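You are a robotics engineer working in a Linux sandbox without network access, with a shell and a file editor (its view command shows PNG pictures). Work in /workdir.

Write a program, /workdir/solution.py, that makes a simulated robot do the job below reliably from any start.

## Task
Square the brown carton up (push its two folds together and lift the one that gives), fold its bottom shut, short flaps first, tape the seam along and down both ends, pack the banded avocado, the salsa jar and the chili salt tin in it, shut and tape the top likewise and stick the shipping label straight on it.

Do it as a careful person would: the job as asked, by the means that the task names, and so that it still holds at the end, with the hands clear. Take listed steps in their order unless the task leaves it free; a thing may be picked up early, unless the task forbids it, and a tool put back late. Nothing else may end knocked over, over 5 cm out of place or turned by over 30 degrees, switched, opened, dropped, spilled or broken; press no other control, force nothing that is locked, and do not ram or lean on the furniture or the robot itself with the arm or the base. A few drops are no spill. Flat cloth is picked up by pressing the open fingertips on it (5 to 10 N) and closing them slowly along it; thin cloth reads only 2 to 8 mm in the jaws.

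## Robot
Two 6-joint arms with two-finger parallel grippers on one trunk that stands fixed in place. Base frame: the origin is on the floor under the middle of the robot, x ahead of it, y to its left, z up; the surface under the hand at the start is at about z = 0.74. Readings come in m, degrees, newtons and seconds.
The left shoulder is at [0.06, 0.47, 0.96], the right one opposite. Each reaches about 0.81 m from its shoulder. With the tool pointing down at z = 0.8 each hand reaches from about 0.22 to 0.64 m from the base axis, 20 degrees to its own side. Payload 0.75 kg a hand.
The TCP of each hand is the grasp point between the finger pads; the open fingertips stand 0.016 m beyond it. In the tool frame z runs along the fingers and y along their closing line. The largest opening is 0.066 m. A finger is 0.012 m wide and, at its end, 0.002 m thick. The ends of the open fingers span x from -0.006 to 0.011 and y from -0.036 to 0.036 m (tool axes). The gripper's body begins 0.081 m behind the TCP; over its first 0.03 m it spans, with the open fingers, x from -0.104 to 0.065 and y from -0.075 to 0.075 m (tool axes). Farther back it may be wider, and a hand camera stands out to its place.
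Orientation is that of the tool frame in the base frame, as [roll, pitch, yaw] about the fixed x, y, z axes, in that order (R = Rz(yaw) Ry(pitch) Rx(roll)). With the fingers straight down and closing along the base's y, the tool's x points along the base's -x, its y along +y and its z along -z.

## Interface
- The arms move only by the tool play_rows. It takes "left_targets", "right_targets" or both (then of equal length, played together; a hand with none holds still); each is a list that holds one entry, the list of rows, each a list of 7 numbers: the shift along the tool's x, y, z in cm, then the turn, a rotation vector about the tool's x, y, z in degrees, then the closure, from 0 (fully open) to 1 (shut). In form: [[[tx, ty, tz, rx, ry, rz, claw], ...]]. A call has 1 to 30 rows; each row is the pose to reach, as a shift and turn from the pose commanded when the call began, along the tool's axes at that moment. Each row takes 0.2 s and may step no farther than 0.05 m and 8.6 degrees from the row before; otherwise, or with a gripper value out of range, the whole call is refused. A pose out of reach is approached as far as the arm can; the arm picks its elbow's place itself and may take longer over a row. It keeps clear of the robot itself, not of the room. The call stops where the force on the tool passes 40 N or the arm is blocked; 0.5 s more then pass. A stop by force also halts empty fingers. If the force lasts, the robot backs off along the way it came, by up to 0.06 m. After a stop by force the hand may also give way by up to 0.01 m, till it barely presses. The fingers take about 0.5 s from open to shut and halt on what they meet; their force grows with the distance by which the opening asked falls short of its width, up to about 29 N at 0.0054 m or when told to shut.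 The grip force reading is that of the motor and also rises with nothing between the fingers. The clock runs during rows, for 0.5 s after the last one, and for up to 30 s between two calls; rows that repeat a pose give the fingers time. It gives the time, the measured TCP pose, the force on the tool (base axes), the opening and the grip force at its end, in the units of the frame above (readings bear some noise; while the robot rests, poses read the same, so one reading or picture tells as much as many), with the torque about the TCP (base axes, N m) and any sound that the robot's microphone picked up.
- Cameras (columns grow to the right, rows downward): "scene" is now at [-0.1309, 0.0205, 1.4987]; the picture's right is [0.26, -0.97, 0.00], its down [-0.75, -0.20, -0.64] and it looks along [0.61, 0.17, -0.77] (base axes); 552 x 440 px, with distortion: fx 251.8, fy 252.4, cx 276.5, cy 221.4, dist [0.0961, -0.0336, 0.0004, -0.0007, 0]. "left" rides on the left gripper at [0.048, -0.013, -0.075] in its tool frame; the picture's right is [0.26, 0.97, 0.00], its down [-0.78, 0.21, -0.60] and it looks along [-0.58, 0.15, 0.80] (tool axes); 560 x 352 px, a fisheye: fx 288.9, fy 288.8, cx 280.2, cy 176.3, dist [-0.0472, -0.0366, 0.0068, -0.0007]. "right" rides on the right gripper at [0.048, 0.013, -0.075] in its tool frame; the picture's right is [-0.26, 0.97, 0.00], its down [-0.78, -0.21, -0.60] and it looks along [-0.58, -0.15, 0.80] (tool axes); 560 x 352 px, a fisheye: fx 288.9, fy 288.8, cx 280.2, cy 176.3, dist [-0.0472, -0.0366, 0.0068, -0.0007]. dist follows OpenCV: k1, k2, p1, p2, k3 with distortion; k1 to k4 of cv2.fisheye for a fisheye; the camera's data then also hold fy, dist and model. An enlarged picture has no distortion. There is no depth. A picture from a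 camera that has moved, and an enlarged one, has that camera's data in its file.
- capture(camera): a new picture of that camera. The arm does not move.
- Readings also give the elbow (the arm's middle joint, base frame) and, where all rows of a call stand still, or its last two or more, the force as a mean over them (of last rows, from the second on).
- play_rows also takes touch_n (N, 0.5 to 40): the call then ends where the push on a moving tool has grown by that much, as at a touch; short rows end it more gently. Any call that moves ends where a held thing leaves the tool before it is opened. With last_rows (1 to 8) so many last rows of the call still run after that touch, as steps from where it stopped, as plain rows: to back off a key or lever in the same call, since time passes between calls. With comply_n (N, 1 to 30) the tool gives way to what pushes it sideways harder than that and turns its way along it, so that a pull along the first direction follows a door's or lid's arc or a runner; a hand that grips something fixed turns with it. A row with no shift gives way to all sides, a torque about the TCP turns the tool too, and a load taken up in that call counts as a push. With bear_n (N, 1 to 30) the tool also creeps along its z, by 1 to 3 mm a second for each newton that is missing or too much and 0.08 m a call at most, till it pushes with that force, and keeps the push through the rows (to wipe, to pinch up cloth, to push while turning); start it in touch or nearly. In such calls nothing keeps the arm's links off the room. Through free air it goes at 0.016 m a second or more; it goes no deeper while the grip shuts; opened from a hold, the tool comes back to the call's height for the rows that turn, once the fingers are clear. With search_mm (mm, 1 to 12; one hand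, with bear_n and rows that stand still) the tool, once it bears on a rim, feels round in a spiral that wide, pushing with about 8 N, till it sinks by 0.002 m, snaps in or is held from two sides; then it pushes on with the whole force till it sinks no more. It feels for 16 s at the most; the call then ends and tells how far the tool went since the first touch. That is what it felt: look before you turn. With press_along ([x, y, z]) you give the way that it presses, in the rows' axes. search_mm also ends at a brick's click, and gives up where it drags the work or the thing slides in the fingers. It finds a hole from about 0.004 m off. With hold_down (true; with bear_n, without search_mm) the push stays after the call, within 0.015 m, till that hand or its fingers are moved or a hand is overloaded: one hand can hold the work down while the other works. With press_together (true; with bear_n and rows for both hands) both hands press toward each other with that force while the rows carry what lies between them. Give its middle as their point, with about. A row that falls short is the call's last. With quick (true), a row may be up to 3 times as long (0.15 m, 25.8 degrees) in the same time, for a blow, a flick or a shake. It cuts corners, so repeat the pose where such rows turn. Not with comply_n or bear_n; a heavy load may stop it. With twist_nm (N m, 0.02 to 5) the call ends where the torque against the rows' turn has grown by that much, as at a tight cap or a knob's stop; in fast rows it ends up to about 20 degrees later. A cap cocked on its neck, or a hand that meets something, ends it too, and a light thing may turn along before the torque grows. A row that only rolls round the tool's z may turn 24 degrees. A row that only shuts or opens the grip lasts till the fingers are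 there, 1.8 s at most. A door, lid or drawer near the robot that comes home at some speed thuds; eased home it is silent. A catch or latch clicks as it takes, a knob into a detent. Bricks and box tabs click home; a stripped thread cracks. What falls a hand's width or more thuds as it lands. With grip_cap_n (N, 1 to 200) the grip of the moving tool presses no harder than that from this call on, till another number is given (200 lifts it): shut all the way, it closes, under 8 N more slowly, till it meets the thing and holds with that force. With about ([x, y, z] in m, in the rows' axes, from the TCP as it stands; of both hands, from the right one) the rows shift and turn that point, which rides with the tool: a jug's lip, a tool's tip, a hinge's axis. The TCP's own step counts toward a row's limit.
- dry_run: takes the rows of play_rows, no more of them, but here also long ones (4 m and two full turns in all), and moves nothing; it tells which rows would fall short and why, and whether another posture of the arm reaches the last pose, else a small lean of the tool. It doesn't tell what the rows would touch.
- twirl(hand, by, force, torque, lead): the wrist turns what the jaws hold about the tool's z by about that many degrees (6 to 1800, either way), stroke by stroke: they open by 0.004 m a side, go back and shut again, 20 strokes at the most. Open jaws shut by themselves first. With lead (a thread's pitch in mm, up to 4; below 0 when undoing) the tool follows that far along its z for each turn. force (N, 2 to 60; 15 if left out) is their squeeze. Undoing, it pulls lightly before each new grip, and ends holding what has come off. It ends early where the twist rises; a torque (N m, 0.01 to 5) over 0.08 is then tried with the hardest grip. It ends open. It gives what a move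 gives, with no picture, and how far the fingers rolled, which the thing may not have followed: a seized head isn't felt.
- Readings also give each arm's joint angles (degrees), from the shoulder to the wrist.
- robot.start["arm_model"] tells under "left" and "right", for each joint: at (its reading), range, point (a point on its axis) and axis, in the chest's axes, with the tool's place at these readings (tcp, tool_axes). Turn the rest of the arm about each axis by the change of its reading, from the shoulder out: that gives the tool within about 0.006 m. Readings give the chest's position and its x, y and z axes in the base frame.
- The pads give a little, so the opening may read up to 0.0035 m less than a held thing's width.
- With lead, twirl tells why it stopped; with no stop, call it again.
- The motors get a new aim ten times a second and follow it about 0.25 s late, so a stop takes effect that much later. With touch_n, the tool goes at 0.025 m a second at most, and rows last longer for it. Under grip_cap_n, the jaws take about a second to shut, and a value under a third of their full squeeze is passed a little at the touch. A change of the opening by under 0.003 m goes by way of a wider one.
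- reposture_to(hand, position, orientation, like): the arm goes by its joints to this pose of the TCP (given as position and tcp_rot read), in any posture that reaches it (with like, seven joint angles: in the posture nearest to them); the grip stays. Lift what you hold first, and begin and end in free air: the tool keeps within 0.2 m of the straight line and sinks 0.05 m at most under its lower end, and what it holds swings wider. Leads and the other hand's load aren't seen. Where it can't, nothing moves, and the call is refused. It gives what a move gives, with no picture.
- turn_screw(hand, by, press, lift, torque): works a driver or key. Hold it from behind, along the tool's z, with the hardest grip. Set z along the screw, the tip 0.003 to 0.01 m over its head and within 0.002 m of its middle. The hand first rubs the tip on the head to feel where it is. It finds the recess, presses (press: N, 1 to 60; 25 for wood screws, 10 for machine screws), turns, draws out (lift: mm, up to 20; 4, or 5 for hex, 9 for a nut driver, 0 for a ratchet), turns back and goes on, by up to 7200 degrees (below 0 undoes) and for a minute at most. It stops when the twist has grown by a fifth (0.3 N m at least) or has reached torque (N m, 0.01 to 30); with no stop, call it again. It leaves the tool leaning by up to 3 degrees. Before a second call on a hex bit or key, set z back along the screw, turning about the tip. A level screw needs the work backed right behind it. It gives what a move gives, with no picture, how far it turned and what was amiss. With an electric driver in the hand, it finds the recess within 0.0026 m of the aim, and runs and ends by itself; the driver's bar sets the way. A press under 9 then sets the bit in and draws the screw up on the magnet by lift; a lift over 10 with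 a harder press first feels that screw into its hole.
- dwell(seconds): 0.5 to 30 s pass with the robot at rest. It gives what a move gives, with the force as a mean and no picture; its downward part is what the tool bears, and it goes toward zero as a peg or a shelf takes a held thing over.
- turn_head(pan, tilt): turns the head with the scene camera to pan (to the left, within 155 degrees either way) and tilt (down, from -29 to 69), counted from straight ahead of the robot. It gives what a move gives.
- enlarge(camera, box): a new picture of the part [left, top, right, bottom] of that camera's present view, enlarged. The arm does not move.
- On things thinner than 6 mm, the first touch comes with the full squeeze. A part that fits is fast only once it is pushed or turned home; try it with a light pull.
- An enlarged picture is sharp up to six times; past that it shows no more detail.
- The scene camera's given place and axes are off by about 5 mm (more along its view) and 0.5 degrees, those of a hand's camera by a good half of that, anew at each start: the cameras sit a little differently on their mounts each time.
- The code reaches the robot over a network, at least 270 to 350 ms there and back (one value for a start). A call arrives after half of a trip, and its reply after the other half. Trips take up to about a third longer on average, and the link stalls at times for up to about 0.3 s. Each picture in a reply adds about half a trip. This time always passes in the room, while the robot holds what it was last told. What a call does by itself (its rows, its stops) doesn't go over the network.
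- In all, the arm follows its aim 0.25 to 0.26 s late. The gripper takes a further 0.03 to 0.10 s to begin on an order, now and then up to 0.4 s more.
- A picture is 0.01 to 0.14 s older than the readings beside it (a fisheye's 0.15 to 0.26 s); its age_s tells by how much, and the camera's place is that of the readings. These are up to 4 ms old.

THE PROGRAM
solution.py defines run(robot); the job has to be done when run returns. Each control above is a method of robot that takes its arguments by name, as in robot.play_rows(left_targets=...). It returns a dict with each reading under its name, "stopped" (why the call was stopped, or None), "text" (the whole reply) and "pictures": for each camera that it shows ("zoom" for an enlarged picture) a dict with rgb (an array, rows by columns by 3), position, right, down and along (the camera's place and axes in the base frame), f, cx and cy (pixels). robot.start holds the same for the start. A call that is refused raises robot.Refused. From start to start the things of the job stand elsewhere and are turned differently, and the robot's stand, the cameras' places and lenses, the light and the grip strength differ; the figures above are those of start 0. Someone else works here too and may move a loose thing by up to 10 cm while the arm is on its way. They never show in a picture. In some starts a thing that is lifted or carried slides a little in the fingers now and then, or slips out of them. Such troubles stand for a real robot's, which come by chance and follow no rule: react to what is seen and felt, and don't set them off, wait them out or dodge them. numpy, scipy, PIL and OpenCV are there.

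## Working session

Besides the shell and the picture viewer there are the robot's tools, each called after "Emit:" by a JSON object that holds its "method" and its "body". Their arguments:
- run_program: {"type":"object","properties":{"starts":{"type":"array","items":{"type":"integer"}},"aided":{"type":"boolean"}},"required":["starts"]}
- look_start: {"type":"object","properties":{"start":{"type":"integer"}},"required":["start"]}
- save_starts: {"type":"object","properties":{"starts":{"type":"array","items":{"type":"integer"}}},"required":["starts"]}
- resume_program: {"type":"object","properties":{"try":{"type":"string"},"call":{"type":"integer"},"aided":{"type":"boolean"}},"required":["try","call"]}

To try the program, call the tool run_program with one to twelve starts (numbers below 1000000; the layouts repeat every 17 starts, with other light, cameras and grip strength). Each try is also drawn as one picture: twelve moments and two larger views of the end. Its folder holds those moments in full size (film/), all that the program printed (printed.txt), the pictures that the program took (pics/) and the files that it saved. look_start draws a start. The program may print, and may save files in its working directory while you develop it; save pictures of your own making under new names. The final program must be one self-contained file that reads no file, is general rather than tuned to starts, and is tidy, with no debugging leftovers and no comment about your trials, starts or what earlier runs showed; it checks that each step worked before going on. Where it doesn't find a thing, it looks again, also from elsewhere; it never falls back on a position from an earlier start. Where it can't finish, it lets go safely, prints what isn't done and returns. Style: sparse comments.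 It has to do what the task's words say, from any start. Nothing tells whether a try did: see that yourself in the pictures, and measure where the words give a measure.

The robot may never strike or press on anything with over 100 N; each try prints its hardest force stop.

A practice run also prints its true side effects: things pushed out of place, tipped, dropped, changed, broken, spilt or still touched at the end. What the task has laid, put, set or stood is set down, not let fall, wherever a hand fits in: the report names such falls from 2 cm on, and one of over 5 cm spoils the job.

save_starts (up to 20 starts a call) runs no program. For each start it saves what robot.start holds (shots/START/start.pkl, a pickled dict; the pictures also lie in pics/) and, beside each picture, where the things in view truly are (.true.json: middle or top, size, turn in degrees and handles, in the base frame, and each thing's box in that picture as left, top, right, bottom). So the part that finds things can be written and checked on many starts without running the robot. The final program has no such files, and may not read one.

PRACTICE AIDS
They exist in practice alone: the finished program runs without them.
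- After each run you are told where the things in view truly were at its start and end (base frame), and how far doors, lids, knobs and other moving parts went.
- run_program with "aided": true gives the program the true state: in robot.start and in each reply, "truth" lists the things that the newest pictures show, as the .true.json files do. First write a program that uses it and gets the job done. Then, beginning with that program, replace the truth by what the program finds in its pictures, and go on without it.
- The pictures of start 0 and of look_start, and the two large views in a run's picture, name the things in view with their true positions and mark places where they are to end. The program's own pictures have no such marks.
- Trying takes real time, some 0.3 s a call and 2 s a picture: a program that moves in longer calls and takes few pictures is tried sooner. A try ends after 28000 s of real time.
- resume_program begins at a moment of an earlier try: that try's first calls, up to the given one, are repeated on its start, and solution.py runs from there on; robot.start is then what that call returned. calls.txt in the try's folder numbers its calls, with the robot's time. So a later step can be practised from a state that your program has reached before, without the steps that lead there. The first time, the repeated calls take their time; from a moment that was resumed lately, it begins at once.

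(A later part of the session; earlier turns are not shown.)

```bash
cd /workdir && ls && wc -l src/*.py && cat src/65_tape.py
```

```text
__pycache__
dev
dry.py
dryall.sh
last.sh
lg.sh
mk.sh
pics
runs
shots
show.sh
solution.py
src
start0
sumup.sh
tmp
   510 src/10_core.py
    59 src/20_camera.py
   101 src/30_calib.py
   119 src/40_sight.py
   140 src/45_carton.py
   145 src/50_scene.py
   239 src/55_square.py
   149 src/60_flaps.py
   263 src/65_tape.py
   123 src/70_flip.py
   175 src/75_goods.py
   116 src/80_label.py
    42 src/90_job.py
    78 src/dev.py
  2259 total


# ---------------------------------------------------------------- the tape gun

GRIP, ROLLER, ROLLER_RADIUS = vec(-0.056, -0.0175, 0.001), vec(0.1415, -0.0505, 0), 0.012
GUN_BODY = np.vstack([lattice((-153, -33), (-28, -6), (-18, 18)), drum(55, (-29, 0, 29), 33.5, 7.5),
                      lattice((130, 153), (-62, -25), (-29, 29))])
GUN_HEIGHT, HANDLE = TABLE + 0.029, 0.0215
CANT = 1.5  # degrees by which the gun leans, so that pressing it down wedges its handle against the gripper


class Gun:
    """The gun in the right hand; its x runs from the handle to the roller, its z along the roll's axis."""

    def __init__(self, rig):
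        self.rig = rig
        self.seat(tool(0, 52, 180).T, tool(0, 52, 180).T @ (Z * 0.004 - GRIP))

    def seat(self, axes, origin):
        """Takes the gun's axes and origin in the tool frame."""
        self.axes, self.origin, self.roller, self.grip = axes, origin, origin + axes @ ROLLER, -axes.T @ origin

    def carry(self):
        arm = self.rig.arms['right']
        arm.load, arm.lever = (0.3, self.origin + self.axes @ X * 0.02), self.roller
        arm.held = self.origin + GUN_BODY @ self.axes.T

    def fit(self, view):
        """Finds the gun's seat in the fingers from its red hub and the dark end of its roller."""
        p, R = self.rig.pose('right')
        tone, size, grip = tones(view.rgb), view.metres_per_pixel(p), self.grip
        marks = ((tone[..., 1], 0.25, 37, (33.5, 7.5), 25), (-tone[..., 0], 0.4, 12, (141.5, -50.5), 27))

        def score(tried, scale):
            turns, total = Rotation.from_rotvec(tried[:, :3], degrees=True).as_matrix(), 0
            for image, step, radius, centre, height in marks:
                image, rings = cv2.GaussianBlur(image, (0, 0), 0.5 * scale / size), []
                for r in (max(1, radius - 1500 * scale), radius + 1500 * scale):
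                    local = (drum(r, (height,), *centre) - grip) @ turns.transpose(0, 2, 1) + tried[:, None, 3:]
                    rings.append(sample(image, view.project(p + local @ (R @ self.axes).T)))
                total = total + np.tanh((rings[0] - rings[1]) / step).mean(1) / 2
            return total

        x, value = anneal(score, np.zeros(6), vec(0.7, 5, 0.5, 0.008, 0.001, 0.006),
                          (0.006, 0.005, 0.004, 0.003, 0.002, 0.0015, 0.0015))
        axes = self.axes @ turn(x[:3])
        self.seat(axes, self.axes @ x[3:] - axes @ grip)
        return value

    def pose(self, roller, travel, lean, push=None):
        """The hand's pose with the roller at a place and the handle leaning back from the upright."""
        R = turn(-travel * CANT) @ np.c_[-Z, -travel, np.cross(Z, travel)] @ rz(-lean) @ self.axes.T
        return roller - R @ self.roller, R, 0, push


def gun_way(scene, grip, yaw, axes):
    """The margin and the way down to the lying gun's grip; the hand turns a little off its line where it has to."""
    ways = [[(grip + Z * 0.11, rz(yaw + off) @ axes.T), (grip + Z * 0.025, R), (grip, R)]
            for off in (0, 4, -4, 8, -8, 12, -12) for R in [rz(yaw + off) @ tool(0, 37, 180)]]
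    return roomiest('right', ways, scene.obstacles('tape gun', 'flat carton'), 8)


def plan_drawing(scene):
    """A way to draw the gun over the table toward a handy place and yaw, by whatever hold the hand can get, and its end."""
    lying, blocks = scene.things['tape gun'], scene.obstacles('tape gun', 'flat carton')
    by, grip = wrap(10 - lying.yaw), lying.place + rz(lying.yaw) @ vec(-0.07, GRIP[1], 0.004)
    for lean, (moved, turned), goal in product((0, 15, 28), ((1, 1), (1, 0.6), (0.6, 0.6), (1, 0.3), (1, 0), (0.5, 0)),
                                               (vec(0.45, -0.48, GUN_HEIGHT), vec(0.57, -0.42, GUN_HEIGHT))):
        shift = moved * (goal - lying.place)
        frames = [(lying.place + t * shift, rz(lying.yaw + t ** 2 * turned * by)) for t in np.linspace(0, 1, 9)]
        if norm(shift) + turned * abs(by) / 500 < 0.04 \
                or clearance(np.vstack([c + GUN_BODY @ M.T for c, M in frames[3:]]), blocks) < 0:
            continue
        holds = [rz(lying.yaw) @ turn(X * side) @ tool(azimuth, tilt, roll)
                 for tilt in (0, 20, 40) for azimuth in (0, 180) for roll in (0, 180) for side in {-lean, lean}]
        room, way = roomiest('right', [[(grip + Z * 0.06, R, 0.055)] + carried((grip, R), frames) for R in holds], blocks, 8)
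        if room > 2:
            return way, (frames[-1][0], heading(frames[-1][1][:, 0]))
    raise Failed('the hand cannot get at the tape gun')


def draw_gun_near(scene):
    rig, lying = scene.rig, scene.things['tape gun']
    way, end = plan_drawing(scene)
    rig.enter('right', way)
    rig.settle('right')
    if rig.move(right=way[1], step=0.01) and rig.pinch('right') > 0.01:
        rig.move(right=way[2:], step=0.012, swing=4)
        lying.place, lying.yaw = end
    rig.release('right')
    rig.shift('right', Z * 0.05)


def grip_gun(rig, near, grasp):
    if not rig.move(right=(near[0] + Z * 0.02, near[1]), step=0.015):
        return False
    rig.settle('right')
    return rig.move(right=grasp, step=0.01) and rig.pinch('right') and rig.holds('right', HANDLE, 0.005)


def fetch_gun(scene):
    rig = scene.rig
    for _ in range(6):
        lying, gun = scene.find('tape gun'), Gun(rig)
        grip = lying.place + rz(lying.yaw) @ GRIP + Z * scene.gun_higher
        room, (over, near, grasp) = gun_way(scene, grip, lying.yaw, gun.axes)
        if room < 0:
            draw_gun_near(scene)
        elif rig.enter('right', [(*over, JAWS), near, grasp]) and not scene.moved('tape gun', 0.012):
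            if grip_gun(rig, near, grasp):
                gun.carry()
                rig.arms['right'].put_back = lambda: put_gun_down(scene, gun, lying.place, lying.yaw)
                rig.move(right=over, step=0.012)
                return gun
            rig.release('right')
            rig.move(right=over)
        rig.park('right')
    raise Failed('the tape gun could not be picked up')


def put_gun_down(scene, gun, centre, yaw):
    rig, lying = scene.rig, scene.things['tape gun']
    _, (over, near, grasp) = gun_way(scene, centre + rz(yaw) @ np.maximum(gun.grip, vec(-1, -1, -0.002)), yaw, gun.axes)
    rig.enter('right', [over, near, grasp])
    rig.move(right=near, step=0.01)
    rig.arms['right'].unload()
    rig.move(right=(*grasp, None, -Z), step=0.004)
    rig.release('right')
    lying.place, lying.yaw = centre, yaw
    rig.move(right=[(near[0] + Z * 0.02,), over])
    rig.park('right')


def move_gun(scene, centre, yaw):
    for _ in range(4):
        try:
            return put_gun_down(scene, fetch_gun(scene), centre, yaw)
        except Slipped as slip:
            scene.lost('tape gun', slip)
    raise Failed('the tape gun keeps slipping out')


def gun_aside(scene):
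    """Place and yaw for the gun well out of the way, or None if it is no nearer than that."""
    place = vec(0.44, max(scene.rig.side + 0.115, -0.64), GUN_HEIGHT)
    return (place, 5) if scene.things['tape gun'].place[1] > place[1] + 0.025 else None


def tape_pose(gun, carton, along, up, lean, onward=0, down=0, across=0):
    """The roller's axis by along and up from the middle of the shut top, pushed toward the near end and down."""
    return gun.pose(carton.at(along, across, CARD + up), -carton.u, lean, -carton.u * onward - Z * down)


def tape_way(gun, carton, higher=0, lower=0):
    """The stages of the stroke; higher lifts its near half, lower sets the roller on the near end farther down."""
    r, F, leg = ROLLER_RADIUS, 8, np.interp(carton.depth, (WALL, WALL + FLAP), (0.05, 0.058))
    wall, top = END + r, r + higher
    stages = {'approach': [(wall + 0.025, -0.05, 15, 0, 0, -0.11), (wall + 0.025, -0.05, 15)],
              'set on': [(wall + 0.008, -0.048, 15), (wall, -0.036, 15, 10.5)],
              'far end': [(wall, 0.004, 15, 10.5), (wall, r + 0.012, 15, 3), (END - 0.018, r + 0.014, 14)],
              'far half': [(END - 0.02, r, 12, 0, F), (-0.01, r, 0, 1, F)],
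              'near half': [(0.03 - END, top, -35, 0, F)],
              'edge': [(0.012 - END, top, -55, 0, F), (-END - 0.006, top, -60, 0, F), (-wall - 0.003, 0.008, -66, 0, 2),
                       (-wall - 0.006 - lower / 2, -0.007 - lower, -66, 0, 1)],
              'near end': [(-wall, -0.011 - lower, -66, -F, 1), (-wall, -leg, -66, -F, 1)],
              'cut': [(-wall, -leg - 0.004, -38, -F, 1)],
              'leave': [(-wall - 0.035, -leg - 0.004, -38), (-wall - 0.035, 0.04, -30)]}
    return {name: [tape_pose(gun, carton, *step) for step in steps] for name, steps in stages.items()}


def steady_pose(carton, over=0, force=0):
    return at_tip(carton.at(0.005, 0.04, CARD + over), tool(carton.yaw - 62, 60, -90), 0, -Z * force)


def sight_gun(scene, gun):
    """Shows the upright gun to the head camera, since it settles in the fingers; tells whether it sits well."""
    rig, carton = scene.rig, scene.carton
    show = gun.pose(carton.at(0.104, -0.16) * vec(1, 1, 0) + Z * 0.89, rz(carton.yaw + 140)[:, 0], 0)
    rig.enter('right', sum(tape_way(gun, carton).values(), [show]))
    for _ in range(2):
        p, R = rig.pose('right')
        seen = gun.fit(scene.eye.look(p + R @ (gun.origin + gun.axes @ X * 0.03), 0.13)) > 0.6
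        gun.carry()
        if seen and not -0.012 < gun.grip[2] < 0.011:
            scene.gun_higher = np.clip(scene.gun_higher - 0.004 * np.sign(gun.grip[2]), -0.004, 0.008)
            return False
        if seen:
            return rig.holds('right', HANDLE, 0.005) and abs(gun.grip[0] - GRIP[0]) < 0.017
    return False


def roll_tape(rig, gun, carton, stage, higher):
    """Runs a stage of the stroke and tells whether the hand kept up; at the near end the roller may climb back on top."""
    step = 0.02 if stage in ('approach', 'leave') else 0.008
    free = rig.move(right=tape_way(gun, carton, higher)[stage], step=step, swing=4)
    for lower in (0.005, 0.01) if stage == 'near end' else ():
        if free and rig.lag('right')[2] < -0.005:
            again = tape_way(gun, carton, higher, lower)
            free = all(rig.move(right=way, step=step, swing=4) for way in (again['edge'][2:], again[stage]))
    return free and norm(rig.lag('right')) < 0.035


def run_tape(rig, gun, carton):
    """Up the far end, along the seam and down the near end; tells whether tape was heard to run all the way."""
    silent, higher = {'far end', 'far half', 'near end'}, 0
    for stage in tape_way(gun, carton) if hold_flaps_shut(rig, carton) else ():
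        if stage == 'near half':
            higher, p = np.clip(0.001 - rig.lag('right')[2], 0, 0.006), rig.goal('left')[0]
            rig.move(left=[(p + Z * 0.03,), (p + Z * 0.04 + carton.n * 0.2,)])
        if stage == 'edge':
            p, R, *_ = steady_pose(carton, 0.025)
            rig.move(left=[(p - R[:, 2] * vec(0.12, 0.12, 0) + Z * 0.02, R, 0), (p, R)])
            rig.move(left=steady_pose(carton, 0, 20), step=0.006)
        rig.sounds = []
        if not roll_tape(rig, gun, carton, stage, higher):
            rig.move(right=(rig.pose('right')[0] + Z * 0.04,), step=0.01)
            break
        if 'rip' in rig.sounds:
            silent.discard(stage)
    rig.shift('left', Z * 0.05)
    rig.park('left')
    return not silent


def tape_shows(scene):
    """Whether the tape shows all along the seam and down the near end."""
    carton = scene.carton
    view = scene.eye.look(carton.at(-0.02, 0, -0.02), 0.14)
    points = [carton.at(along, 0, CARD) for along in np.linspace(-0.096, 0.096, 13)] \
        + [carton.at(-END, 0, -down) for down in (0.009, 0.016, 0.023)]
    across = np.linspace(-0.015, 0.015, 7)[:, None] * carton.n
    seen = sample(tones(view.rgb), view.project(np.array(points)[:, None] + across)) - scene.wood
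    return (np.median(seen[..., 1], 1) > 0.01).all()


def tape_seam(scene, rest):
    """rest is the place and yaw at which the gun is laid down afterwards."""
    for _ in range(7):
        fold_flaps(scene)
        ran = astray = False
        try:
            gun = fetch_gun(scene)
            ran = sight_gun(scene, gun) and run_tape(scene.rig, gun, scene.carton)
            put_gun_down(scene, gun, *rest)
        except Slipped as slip:
            scene.lost('tape gun', slip)
            astray = True
        scene.measure(dict.fromkeys(FLAPS, 90))
        if ran and tape_shows(scene):
            try:
                return astray and move_gun(scene, *rest)
            except Failed as trouble:
                return print(f'The tape gun stays where it fell, since {trouble}.')
    raise Failed('the tape did not take')


def tape_bottom(scene):
    gun = scene.things['tape gun']
    tape_seam(scene, gun.place[1] > -0.5 and gun_aside(scene) or (gun.place, gun.yaw))


def tape_top(scene):
    tape_seam(scene, scene.gun_home)
```

```bash
cd /workdir && cat src/50_scene.py src/80_label.py src/90_job.py && cat tmp/tz2.py && cat tmp/p97.py
```

```text
# ---------------------------------------------------------------- what is where

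WORK_X, WORK_YAW = 0.395, -32
PLATFORM = Block(vec(-0.11, 0, 0.415), np.eye(3), (0.6, 2, 0.83))
LEAFLET = Block(vec(0.78, -0.2, 0.83), turn(Y * 25), (0.2, 0.7, 0.34))


class Scene:
    def __init__(self, rig, eye):
        self.rig, self.eye, self.things, self.carton = rig, eye, known_things(), None
        self.wood = wood_tone(eye.look(vec(WORK_X, -0.17, TABLE), 0.5))
        self.work, self.gun_home, self.gun_higher = None, None, 0

    def floor(self, place):
        return TRAY_FLOOR if self.things['tray'].blocks()[0].distance(vec(*place[:2], TRAY_FLOOR)) < 0 else TABLE

    def look_for(self, name, near, reach):
        """Whether the thing shows within reach of near; only then is its known place changed."""
        thing = copy.copy(self.things[name])
        thing.search(self.eye.look(vec(*near[:2], thing.height), 0.85 * reach + thing.radius), self.wood, near, reach)
        if thing.score < 0.25:
            return False
        if name in GOODS:
            thing.height = self.floor(thing.place) + GRASPS[name].rest
        thing.refine(self.eye.look(thing.place, thing.radius + 0.04), self.wood)
        if thing.score < (0.3 if name == 'tray' else 0.45):
            return False
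        self.things[name] = thing
        return True

    def find(self, name, near=None, reach=0.12):
        """Looks again with the arms out of the way and over a wider field if the thing does not show."""
        near = self.things[name].place if near is None else near
        if not self.look_for(name, near, reach):
            self.rig.park(*(h for h in HANDS if not self.rig.arms[h].load[0]))
            if not (self.look_for(name, near, reach) or self.look_for(name, near, reach + 0.15)):
                raise Failed(f'the {name} was not found')
        return self.things[name]

    def table_end(self):
        """How far to the right the wood goes on; a wall may stand beyond."""
        points = lattice((300, 420), (-620, -880), (1000 * TABLE,) * 2).reshape(-1, 9, 3)
        view = self.eye.look(points.mean((0, 1)), 0.2)
        redness = np.sort(sample(tones(view.rgb)[..., 1], view.project(points), cv2.BORDER_CONSTANT), 1)[:, -3]
        return points[np.argmax(np.r_[redness[:-1] < self.wood[1] - 0.06, True]), 0, 1]

    def survey(self):
        self.rig.side = self.table_end() + 0.01
        self.find('tray', vec(0.42, 0.15), 0.25)
        for name in GOODS:
            self.find(name, self.things['tray'].place, 0.15)
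        self.find('label', vec(0.55, 0.1), 0.25)
        gun = self.find('tape gun', vec(0.45, -0.45), 0.22)
        self.gun_home = gun.place, gun.yaw
        self.find('flat carton', vec(0.43, -0.17), 0.22)

    def moved(self, name, by=0.005):
        before = self.things[name]
        self.look_for(name, before.place, 0.12)
        now = self.things[name]
        return norm(now.place - before.place) > by or abs(wrap(now.yaw - before.yaw, now.period)) > 7

    def lost(self, name, slip):
        """Takes the hands away after a slip; the thing is then expected under the place where it fell."""
        self.rig.release(slip.hand)
        self.rig.shift(slip.hand, Z * 0.03, step=0.012, grip_cap_n=200)
        self.rig.park(*HANDS)
        self.things[name].place = vec(*slip.place[:2], self.things[name].height)

    def expect(self, carton):
        self.carton, self.rig.tallest = carton, carton.block()
        return carton

    def fitted(self, carton, reach, skew, *guesses):
        """The carton as it fits a new picture best, with its flaps as expected or as in one of the guesses."""
        view, fits = self.eye.look(carton.block().centre, 0.14 + 2 * reach), []
        for guess in ({}, *guesses):
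            fits.append(copy.copy(carton))
            fits[-1].flaps = {**carton.flaps, **guess}
            fits[-1].fit(view, reach, skew)
        return max(fits, key=lambda fit: fit.score + 0.015 * (fit is fits[0]))

    def sees_carton(self, *guesses, reach=0.015, skew=2):
        """Looks over a wider field if the carton is not where it was expected."""
        best = self.fitted(self.carton, reach, skew, *guesses)
        poor = 0.385 if best.lowest(*FLAPS) > 85 else 0.42
        for reach in (0.035, 0.06, 0.08):
            if best.score < poor + 0.05:
                rough = self.fitted(self.carton, reach, 4, *guesses)
                rough.flaps = self.carton.flaps
                best = max(best, self.fitted(rough, 0.015, 3, *guesses), key=lambda fit: fit.score)
        if best.score > poor:
            self.carton.__dict__.update(best.__dict__)
            self.expect(self.carton)
        return best.score > poor

    def measure(self, *guesses, **field):
        if not self.sees_carton(*guesses, **field):
            raise Failed('the carton was not found')
        return self.carton

    def obstacles(self, *but):
        things = [thing for name, thing in self.things.items() if name not in but and thing.place is not None]
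        beyond = Block(vec(0.5, self.rig.side - 0.1, 1), np.eye(3), (2, 0.2, 2))
        blocks = [block for thing in things for block in thing.blocks()] + [PLATFORM, LEAFLET, beyond]
        return blocks + [self.carton.block()] if self.carton and 'carton' not in but else blocks


def clearance(points, blocks):
    return min(block.distance(points).min() for block in blocks)


def ease(hand, way):
    """How far (degrees or mm, whichever is less) the arm stays from its limits on way."""
    slack = 1000 * (0.6 - max(stretch(hand, *pose[:2]) for pose in way))
    return slack if slack < 0 else min(slack, posture(hand, way)[1])


def easiest(hand, ways, enough=6):
    """The first of ways that leaves the arm enough room, or else the one that leaves it most."""
    return max(ways, key=lambda way: min(enough, ease(hand, way)))


def hand_room(hand, way, blocks):
    """The least margin (mm or degrees) of a hand and its arm on way."""
    return min(ease(hand, way), 1000 * clearance(np.vstack([hand_points(*pose[:3]) for pose in way]), blocks))


def roomiest(hand, ways, blocks, enough):
    """As easiest, but among blocks; gives the margin and the way."""
    return max(((min(enough, hand_room(hand, way, blocks)), way) for way in ways), key=lambda option: option[0])


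def work_room(scene, place, *but):
    """Distance from the carton, standing at place, to the nearest other thing."""
    walls = lattice((-104, 104), (-74, 74), (20, 20)) @ rz(WORK_YAW).T + place + Z * TABLE
    return clearance(walls, scene.obstacles('carton', 'flat carton', *but))


def work_place(scene):
    """The place for the standing carton that suits both arms best and leaves room beside the tray and the feeder."""
    places = [vec(WORK_X - 0.4 * aside, -0.17 - aside, 0) for aside in np.arange(0, 0.051, 0.005)]
    return max(places, key=lambda place: min(0.019, work_room(scene, place, 'tape gun')))


# ---------------------------------------------------------------- the label

LABEL_LENGTH, LABEL_WIDTH, LABEL_BITE, LABEL_ACROSS = 0.114, 0.076, 0.014, 0.022


def label_way(label, carton, roll, swerve, slip=np.zeros(3)):
    """To the end of the label in the feeder and to the camera; then its free end touches down and the fingers swing round it."""
    grasp, show, laying = (R @ turn(Y * swerve) for R in (tool(label.yaw, 65, roll), tool(-75, 80, roll + 35),
                                                          tool(carton.yaw, 63, roll)))
    along, end = rz(label.yaw)[:, 0], carton.at(LABEL_LENGTH / 2, LABEL_ACROSS, CARD) - laying @ slip
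    bite = label.place - along * (LABEL_LENGTH / 2 - LABEL_BITE)
    arc = ((39, 0.092, 0.03), (39, 0.092, 0.012), (36, 0.092, 0), (25, 0.093, 0), (13, 0.094, 0), (3, 0.094, 0))
    return [at_tip(bite - along * 0.04 + Z * 0.01, grasp, 0.024), at_tip(bite, grasp), at_tip(vec(WORK_X, -0.03, 0.95), show)] \
        + [at_tip(end + (Z * sin(a) - carton.u * cos(a)) * r + Z * over, laying) for a, r, over in arc]


def label_seat(view, p, R, swerve):
    """The hand's swerve from the label's length and the label's slip in the fingers, from the edges of the held end."""
    level, size = cv2.morphologyEx(tones(view.rgb)[..., 0], cv2.MORPH_CLOSE, np.ones((13, 13))), view.metres_per_pixel(p)
    edges = [(X * side * x - Z * LABEL_BITE, -Z) for side in (-1, 1) for x in np.linspace(0.016, 0.036, 8)] \
        + [(X * side * LABEL_WIDTH / 2 + Z * z, X * side) for side in (-1, 1) for z in np.linspace(-0.012, 0.014, 8)]
    points, normals = np.array(edges).transpose(1, 0, 2)

    def score(tried, scale):
        image = cv2.GaussianBlur(level, (0, 0), 0.5 * scale / size)
        turns = Rotation.from_rotvec(tried[:, :1] * Y, degrees=True).as_matrix()
        inner, outer = (sample(image, view.project(p + ((points + normals * s) @ turns + tried[:, None, 1:] + TIP) @ R.T))
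                        for s in (-scale, scale))
        return np.tanh((inner - outer) / 0.4).mean(1)

    x, value = anneal(score, vec(swerve, 0, 0, 0), vec(6, 0.004, 0.0004, 0.003), (0.003, 0.002, 0.0015, 0.001, 0.001))
    return value, x[0], x[1:]


def drawing_way(label, grasp):
    """From the pinch on the label's end, back and up until the label has left the feeder."""
    p, R, back = grasp[0] + Z * 0.005, grasp[1], -rz(label.yaw)[:, 0]
    return [(p + back * b + Z * up, R, 0) for b, up in ((0, 0), (0.02, 0.002), (0.06, 0.012), (0.1, 0.03), (0.1, 0.08))]


def label_hold(label, carton):
    """The rating, roll and swerve of the hold that is easy on the arm and keeps the hand off the carton."""
    holds = []
    for roll, swerve in ((roll, swerve) for swerve in (0, 6, -6, 12, -12) for roll in (-90, 90)):
        way = label_way(label, carton, roll, swerve)
        taking = way[:1] + drawing_way(label, way[1])
        room = 1000 * clearance(np.vstack([hand_points(*pose[:3]) for pose in taking]), [carton.block()])
        holds.append((min(8, ease('left', taking + way[2:]), room - 4), roll, swerve))
    return max(holds, key=lambda hold: hold[0])


def leave_room_for_label(scene):
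    """Moves the work place to the right until the left hand fits in before the feeder; folding shifts the carton a little."""
    while scene.work[1] > -0.215:
        shut = Carton(scene.work + vec(-0.01, 0.003, TABLE + WALL), WORK_YAW - 4, WALL)
        shut.flaps = dict.fromkeys(FLAPS, 90)
        if label_hold(scene.things['label'], shut)[0] > 5:
            break
        scene.work = scene.work - vec(0.004, 0.01, 0)


def take_label(scene):
    """Pinches the end that stands out of the feeder and draws the label off; gives the way on which to lay it."""
    rig, carton = scene.rig, scene.carton
    for _ in range(4):
        label = scene.find('label')
        _, roll, swerve = label_hold(label, carton)
        way = label_way(label, carton, roll, swerve)
        rig.enter('left', way)
        rig.settle('left')
        rig.move(left=way[1], step=0.008)
        rig.settle('left')
        draw = drawing_way(label, way[1])
        rig.move(left=(*draw[0][:2], 0.011), rows=4)
        rig.pinch('left')
        rig.move(left=draw[1:] + way[2:3], step=0.01)
        value, *seat = label_seat(scene.eye.look(rig.tip('left'), 0.08), *rig.pose('left'), swerve)
        if value > 0.45:
            return label_way(label, carton, roll, *seat)[3:]
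        if not scene.look_for('label', label.place, 0.12):
            return way[3:]
        rig.park('left')
    raise Failed('the label could not be taken from the feeder')


def stick_label(scene):
    rig, carton = scene.rig, scene.measure()
    way, R = take_label(scene), tool(carton.yaw + 110, 30)
    rig.move(left=way[:2], step=0.02)
    rig.settle('left')
    rig.move(left=way[2:], step=0.005)
    rig.enter('right', [at_tip(carton.at(along, LABEL_ACROSS, 0.02), R, 0) for along in (0, 0.05, -0.05)])
    rig.settle('right')
    rig.feel('right', -Z, 5, 0.04)
    p = rig.goal('right')[0]

    def dab(*places):
        for along in places:
            down = p + carton.u * along
            rig.move(right=[(rig.goal('right')[0] + Z * 0.01,), (down + Z * 0.01,), (down, None, None, -Z * 5)], rows=2)

    dab(0.017, 0.034, 0.05, 0)
    rig.move(left=(rig.goal('left')[0] + Z * 0.003, None, 0.008), rows=4)
    rig.shift('left', -carton.u * 0.036, step=0.004)
    rig.shift('left', Z * 0.05 - carton.u * 0.03)
    rig.park('left')
    dab(-0.017, -0.034, -0.05)
    rig.shift('right', Z * 0.02, step=0.01)
    rig.park('right')
    carton = scene.measure()
    label = Thing('label', carton.centre[2] + CARD, [(cuboid((-57, 57), (-38, 38), (0,)), 'white', 1)], 180)
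    label.search(scene.eye.look(carton.centre, 0.15), scene.wood, carton.centre, 0.05)
    if label.score < 0.4 or abs(wrap(label.yaw - carton.yaw, 180)) > 15:
        raise Failed('the label does not lie straight on the carton')


# ---------------------------------------------------------------- the job

STEPS = (('squaring the carton up', square_up), ('turning its bottom up', turn_bottom_up),
         ('folding the bottom', fold_bottom), ('taping the bottom', tape_bottom), ('turning the carton over', turn_over),
         ('packing the goods', pack_goods), ('folding the top', fold_top), ('taping the top', tape_top),
         ('sticking the label on', stick_label))


def set_up(robot):
    rig = Rig(robot)
    for hand in HANDS:
        rig.reposture(hand, *PARK[hand])
    eye = Eye(rig)
    calibrate(rig, eye)
    scene = Scene(rig, eye)
    scene.survey()
    return scene


def stand_down(rig):
    """Puts back what the hands still hold and takes them clear, as far as that can be done."""
    for hand, arm in rig.arms.items():
        for action in (lambda: arm.put_back and arm.put_back(), lambda: rig.release(hand), lambda: rig.park(hand)):
            try:
                action()
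            except (Failed, rig.robot.Refused) as trouble:
                print('While letting go:', trouble)


def run(robot):
    scene, done = None, 0
    try:
        scene = set_up(robot)
        for _, step in STEPS:
            step(scene)
            done += 1
    except (Failed, robot.Refused) as trouble:
        print(f'Stopped, since {trouble}. Not done:', ', '.join(name for name, _ in STEPS[done:]))
        if scene:
            stand_down(scene.rig)
import re,sys,glob
for d in sorted(sum([glob.glob('runs/%s_start*'%r) for r in sys.argv[1:]],[])):
    cur=[];snd='';step=''
    for l in open(d+'/log.txt',errors='ignore'):
        if 'gunfit' in l: cur=[];snd=''; gf=re.search(r'gunfit \S+ b\d+ (\S+) goal \S+ est \((.*?)\) true \((.*?)\)',l)
        m=re.search(r'^   t goal.*est \((.*?)\) true \((.*?)\) dR \((.*?)\) grip \((.*?)\) F \((.*?)\)',l)
        if 'heard' in l: snd+=''.join(w[0] for w in re.findall('rip|snap',l))
        if m:
            e,t,r,g,F=[[int(x) for x in s.split(',')] for s in m.groups()]; cur.append((e,t,snd,r,g,F)); snd=''
        if 'run_tape' in l and len(cur)==9:
            print(d[5:8],d[14:],'dz%3d'%(int(gf.group(3).split(',')[2])-int(gf.group(2).split(',')[2])),*['s%d e(%4d,%3d) t(%4d,%3d,%3d) r%2d g(%d,%d) Fz%2d %-4s'%(k,cur[k][0][0],cur[k][0][2],*cur[k][1],cur[k][3][2],*cur[k][4][:2],cur[k][5][2],cur[k][2]) for k in (3,4,5)],l.split()[1][0],end=' ')
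        if 'run_tape' in l and 'False' in l: print()
        if 'tape_shows' in l: print(l.split()[1][0])
exec(open('/workdir/tmp/p92.py').read().split("if __name__")[0])
import sys,glob
AX=tool(0,52,180).T
def gw(sc,place,yaw):
    r,w=gun_way(sc,place+rz(yaw)@GRIP,yaw,AX); y=w[2][1][:,1]; return r,np.degrees(np.arcsin(y[2]))
seen=set()
for f in sorted(glob.glob('/workdir/runs/08[234]_*/scene_fold_top.pkl'))[::-1]:
    run=f.split('/')[-2]; L=int(run.split('start')[1])%17
    if L in seen: continue
    seen.add(L); sc=load(run,'fold_top'); g=sc.things['tape gun']; home=pickle.load(open(f,'rb'))[3]['gun_home']
    sc.carton.flaps=dict.fromkeys(FLAPS,48)
    print(L,'side',round(sc.rig.side,3),'now',mm(g.place[:2]),round(g.yaw),'%.0f lean %.0f'%gw(sc,g.place,g.yaw),'home',mm(home[0][:2]),round(home[1]),'%.0f lean %.0f'%gw(sc,*home))
sc=load('084_start97','fold_top'); print('97',gw(sc,vec(.415,-.687,.769),23))
def trial(sc,p,yaw):
    g=sc.things['tape gun']; g.place,g.yaw=p,yaw
    for k in range(5):
        if gw(sc,g.place,g.yaw)[0]>=0: return k
        try: w,(g.place,g.yaw)=plan_drawing(sc)
        except Failed: return -1
    return -2
print('78',trial(sc,vec(.602,-.153,.769),-126))
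rnd=np.random.default_rng(0); res=[]; t0=time.time()
while len(res)<60:
    p=vec(rnd.uniform(.28,.62),rnd.uniform(-.7,-.1),.769); yaw=rnd.uniform(-180,180)
    if clearance(p+GUN_BODY@rz(yaw).T,sc.obstacles('tape gun','flat carton'))<0: continue
    res.append((trial(sc,p,yaw),mm(p[:2]),round(yaw)))
print(np.unique([r[0] for r in res],return_counts=True),time.time()-t0); print([r for r in res if r[0]<0])
print('97',trial(sc,vec(.415,-.687,.769),23))
res=[]
while len(res)<40:
    p=vec(rnd.uniform(.38,.5),rnd.uniform(-.72,-.62),.769); yaw=rnd.uniform(-40,50)
    if clearance(p+GUN_BODY@rz(yaw).T,sc.obstacles('tape gun','flat carton'))<-.008: continue
    res.append((trial(sc,p,yaw),mm(p[:2]),round(yaw)))
print(np.unique([r[0] for r in res],return_counts=True),time.time()-t0); print([r for r in res if r[0]<0])
```

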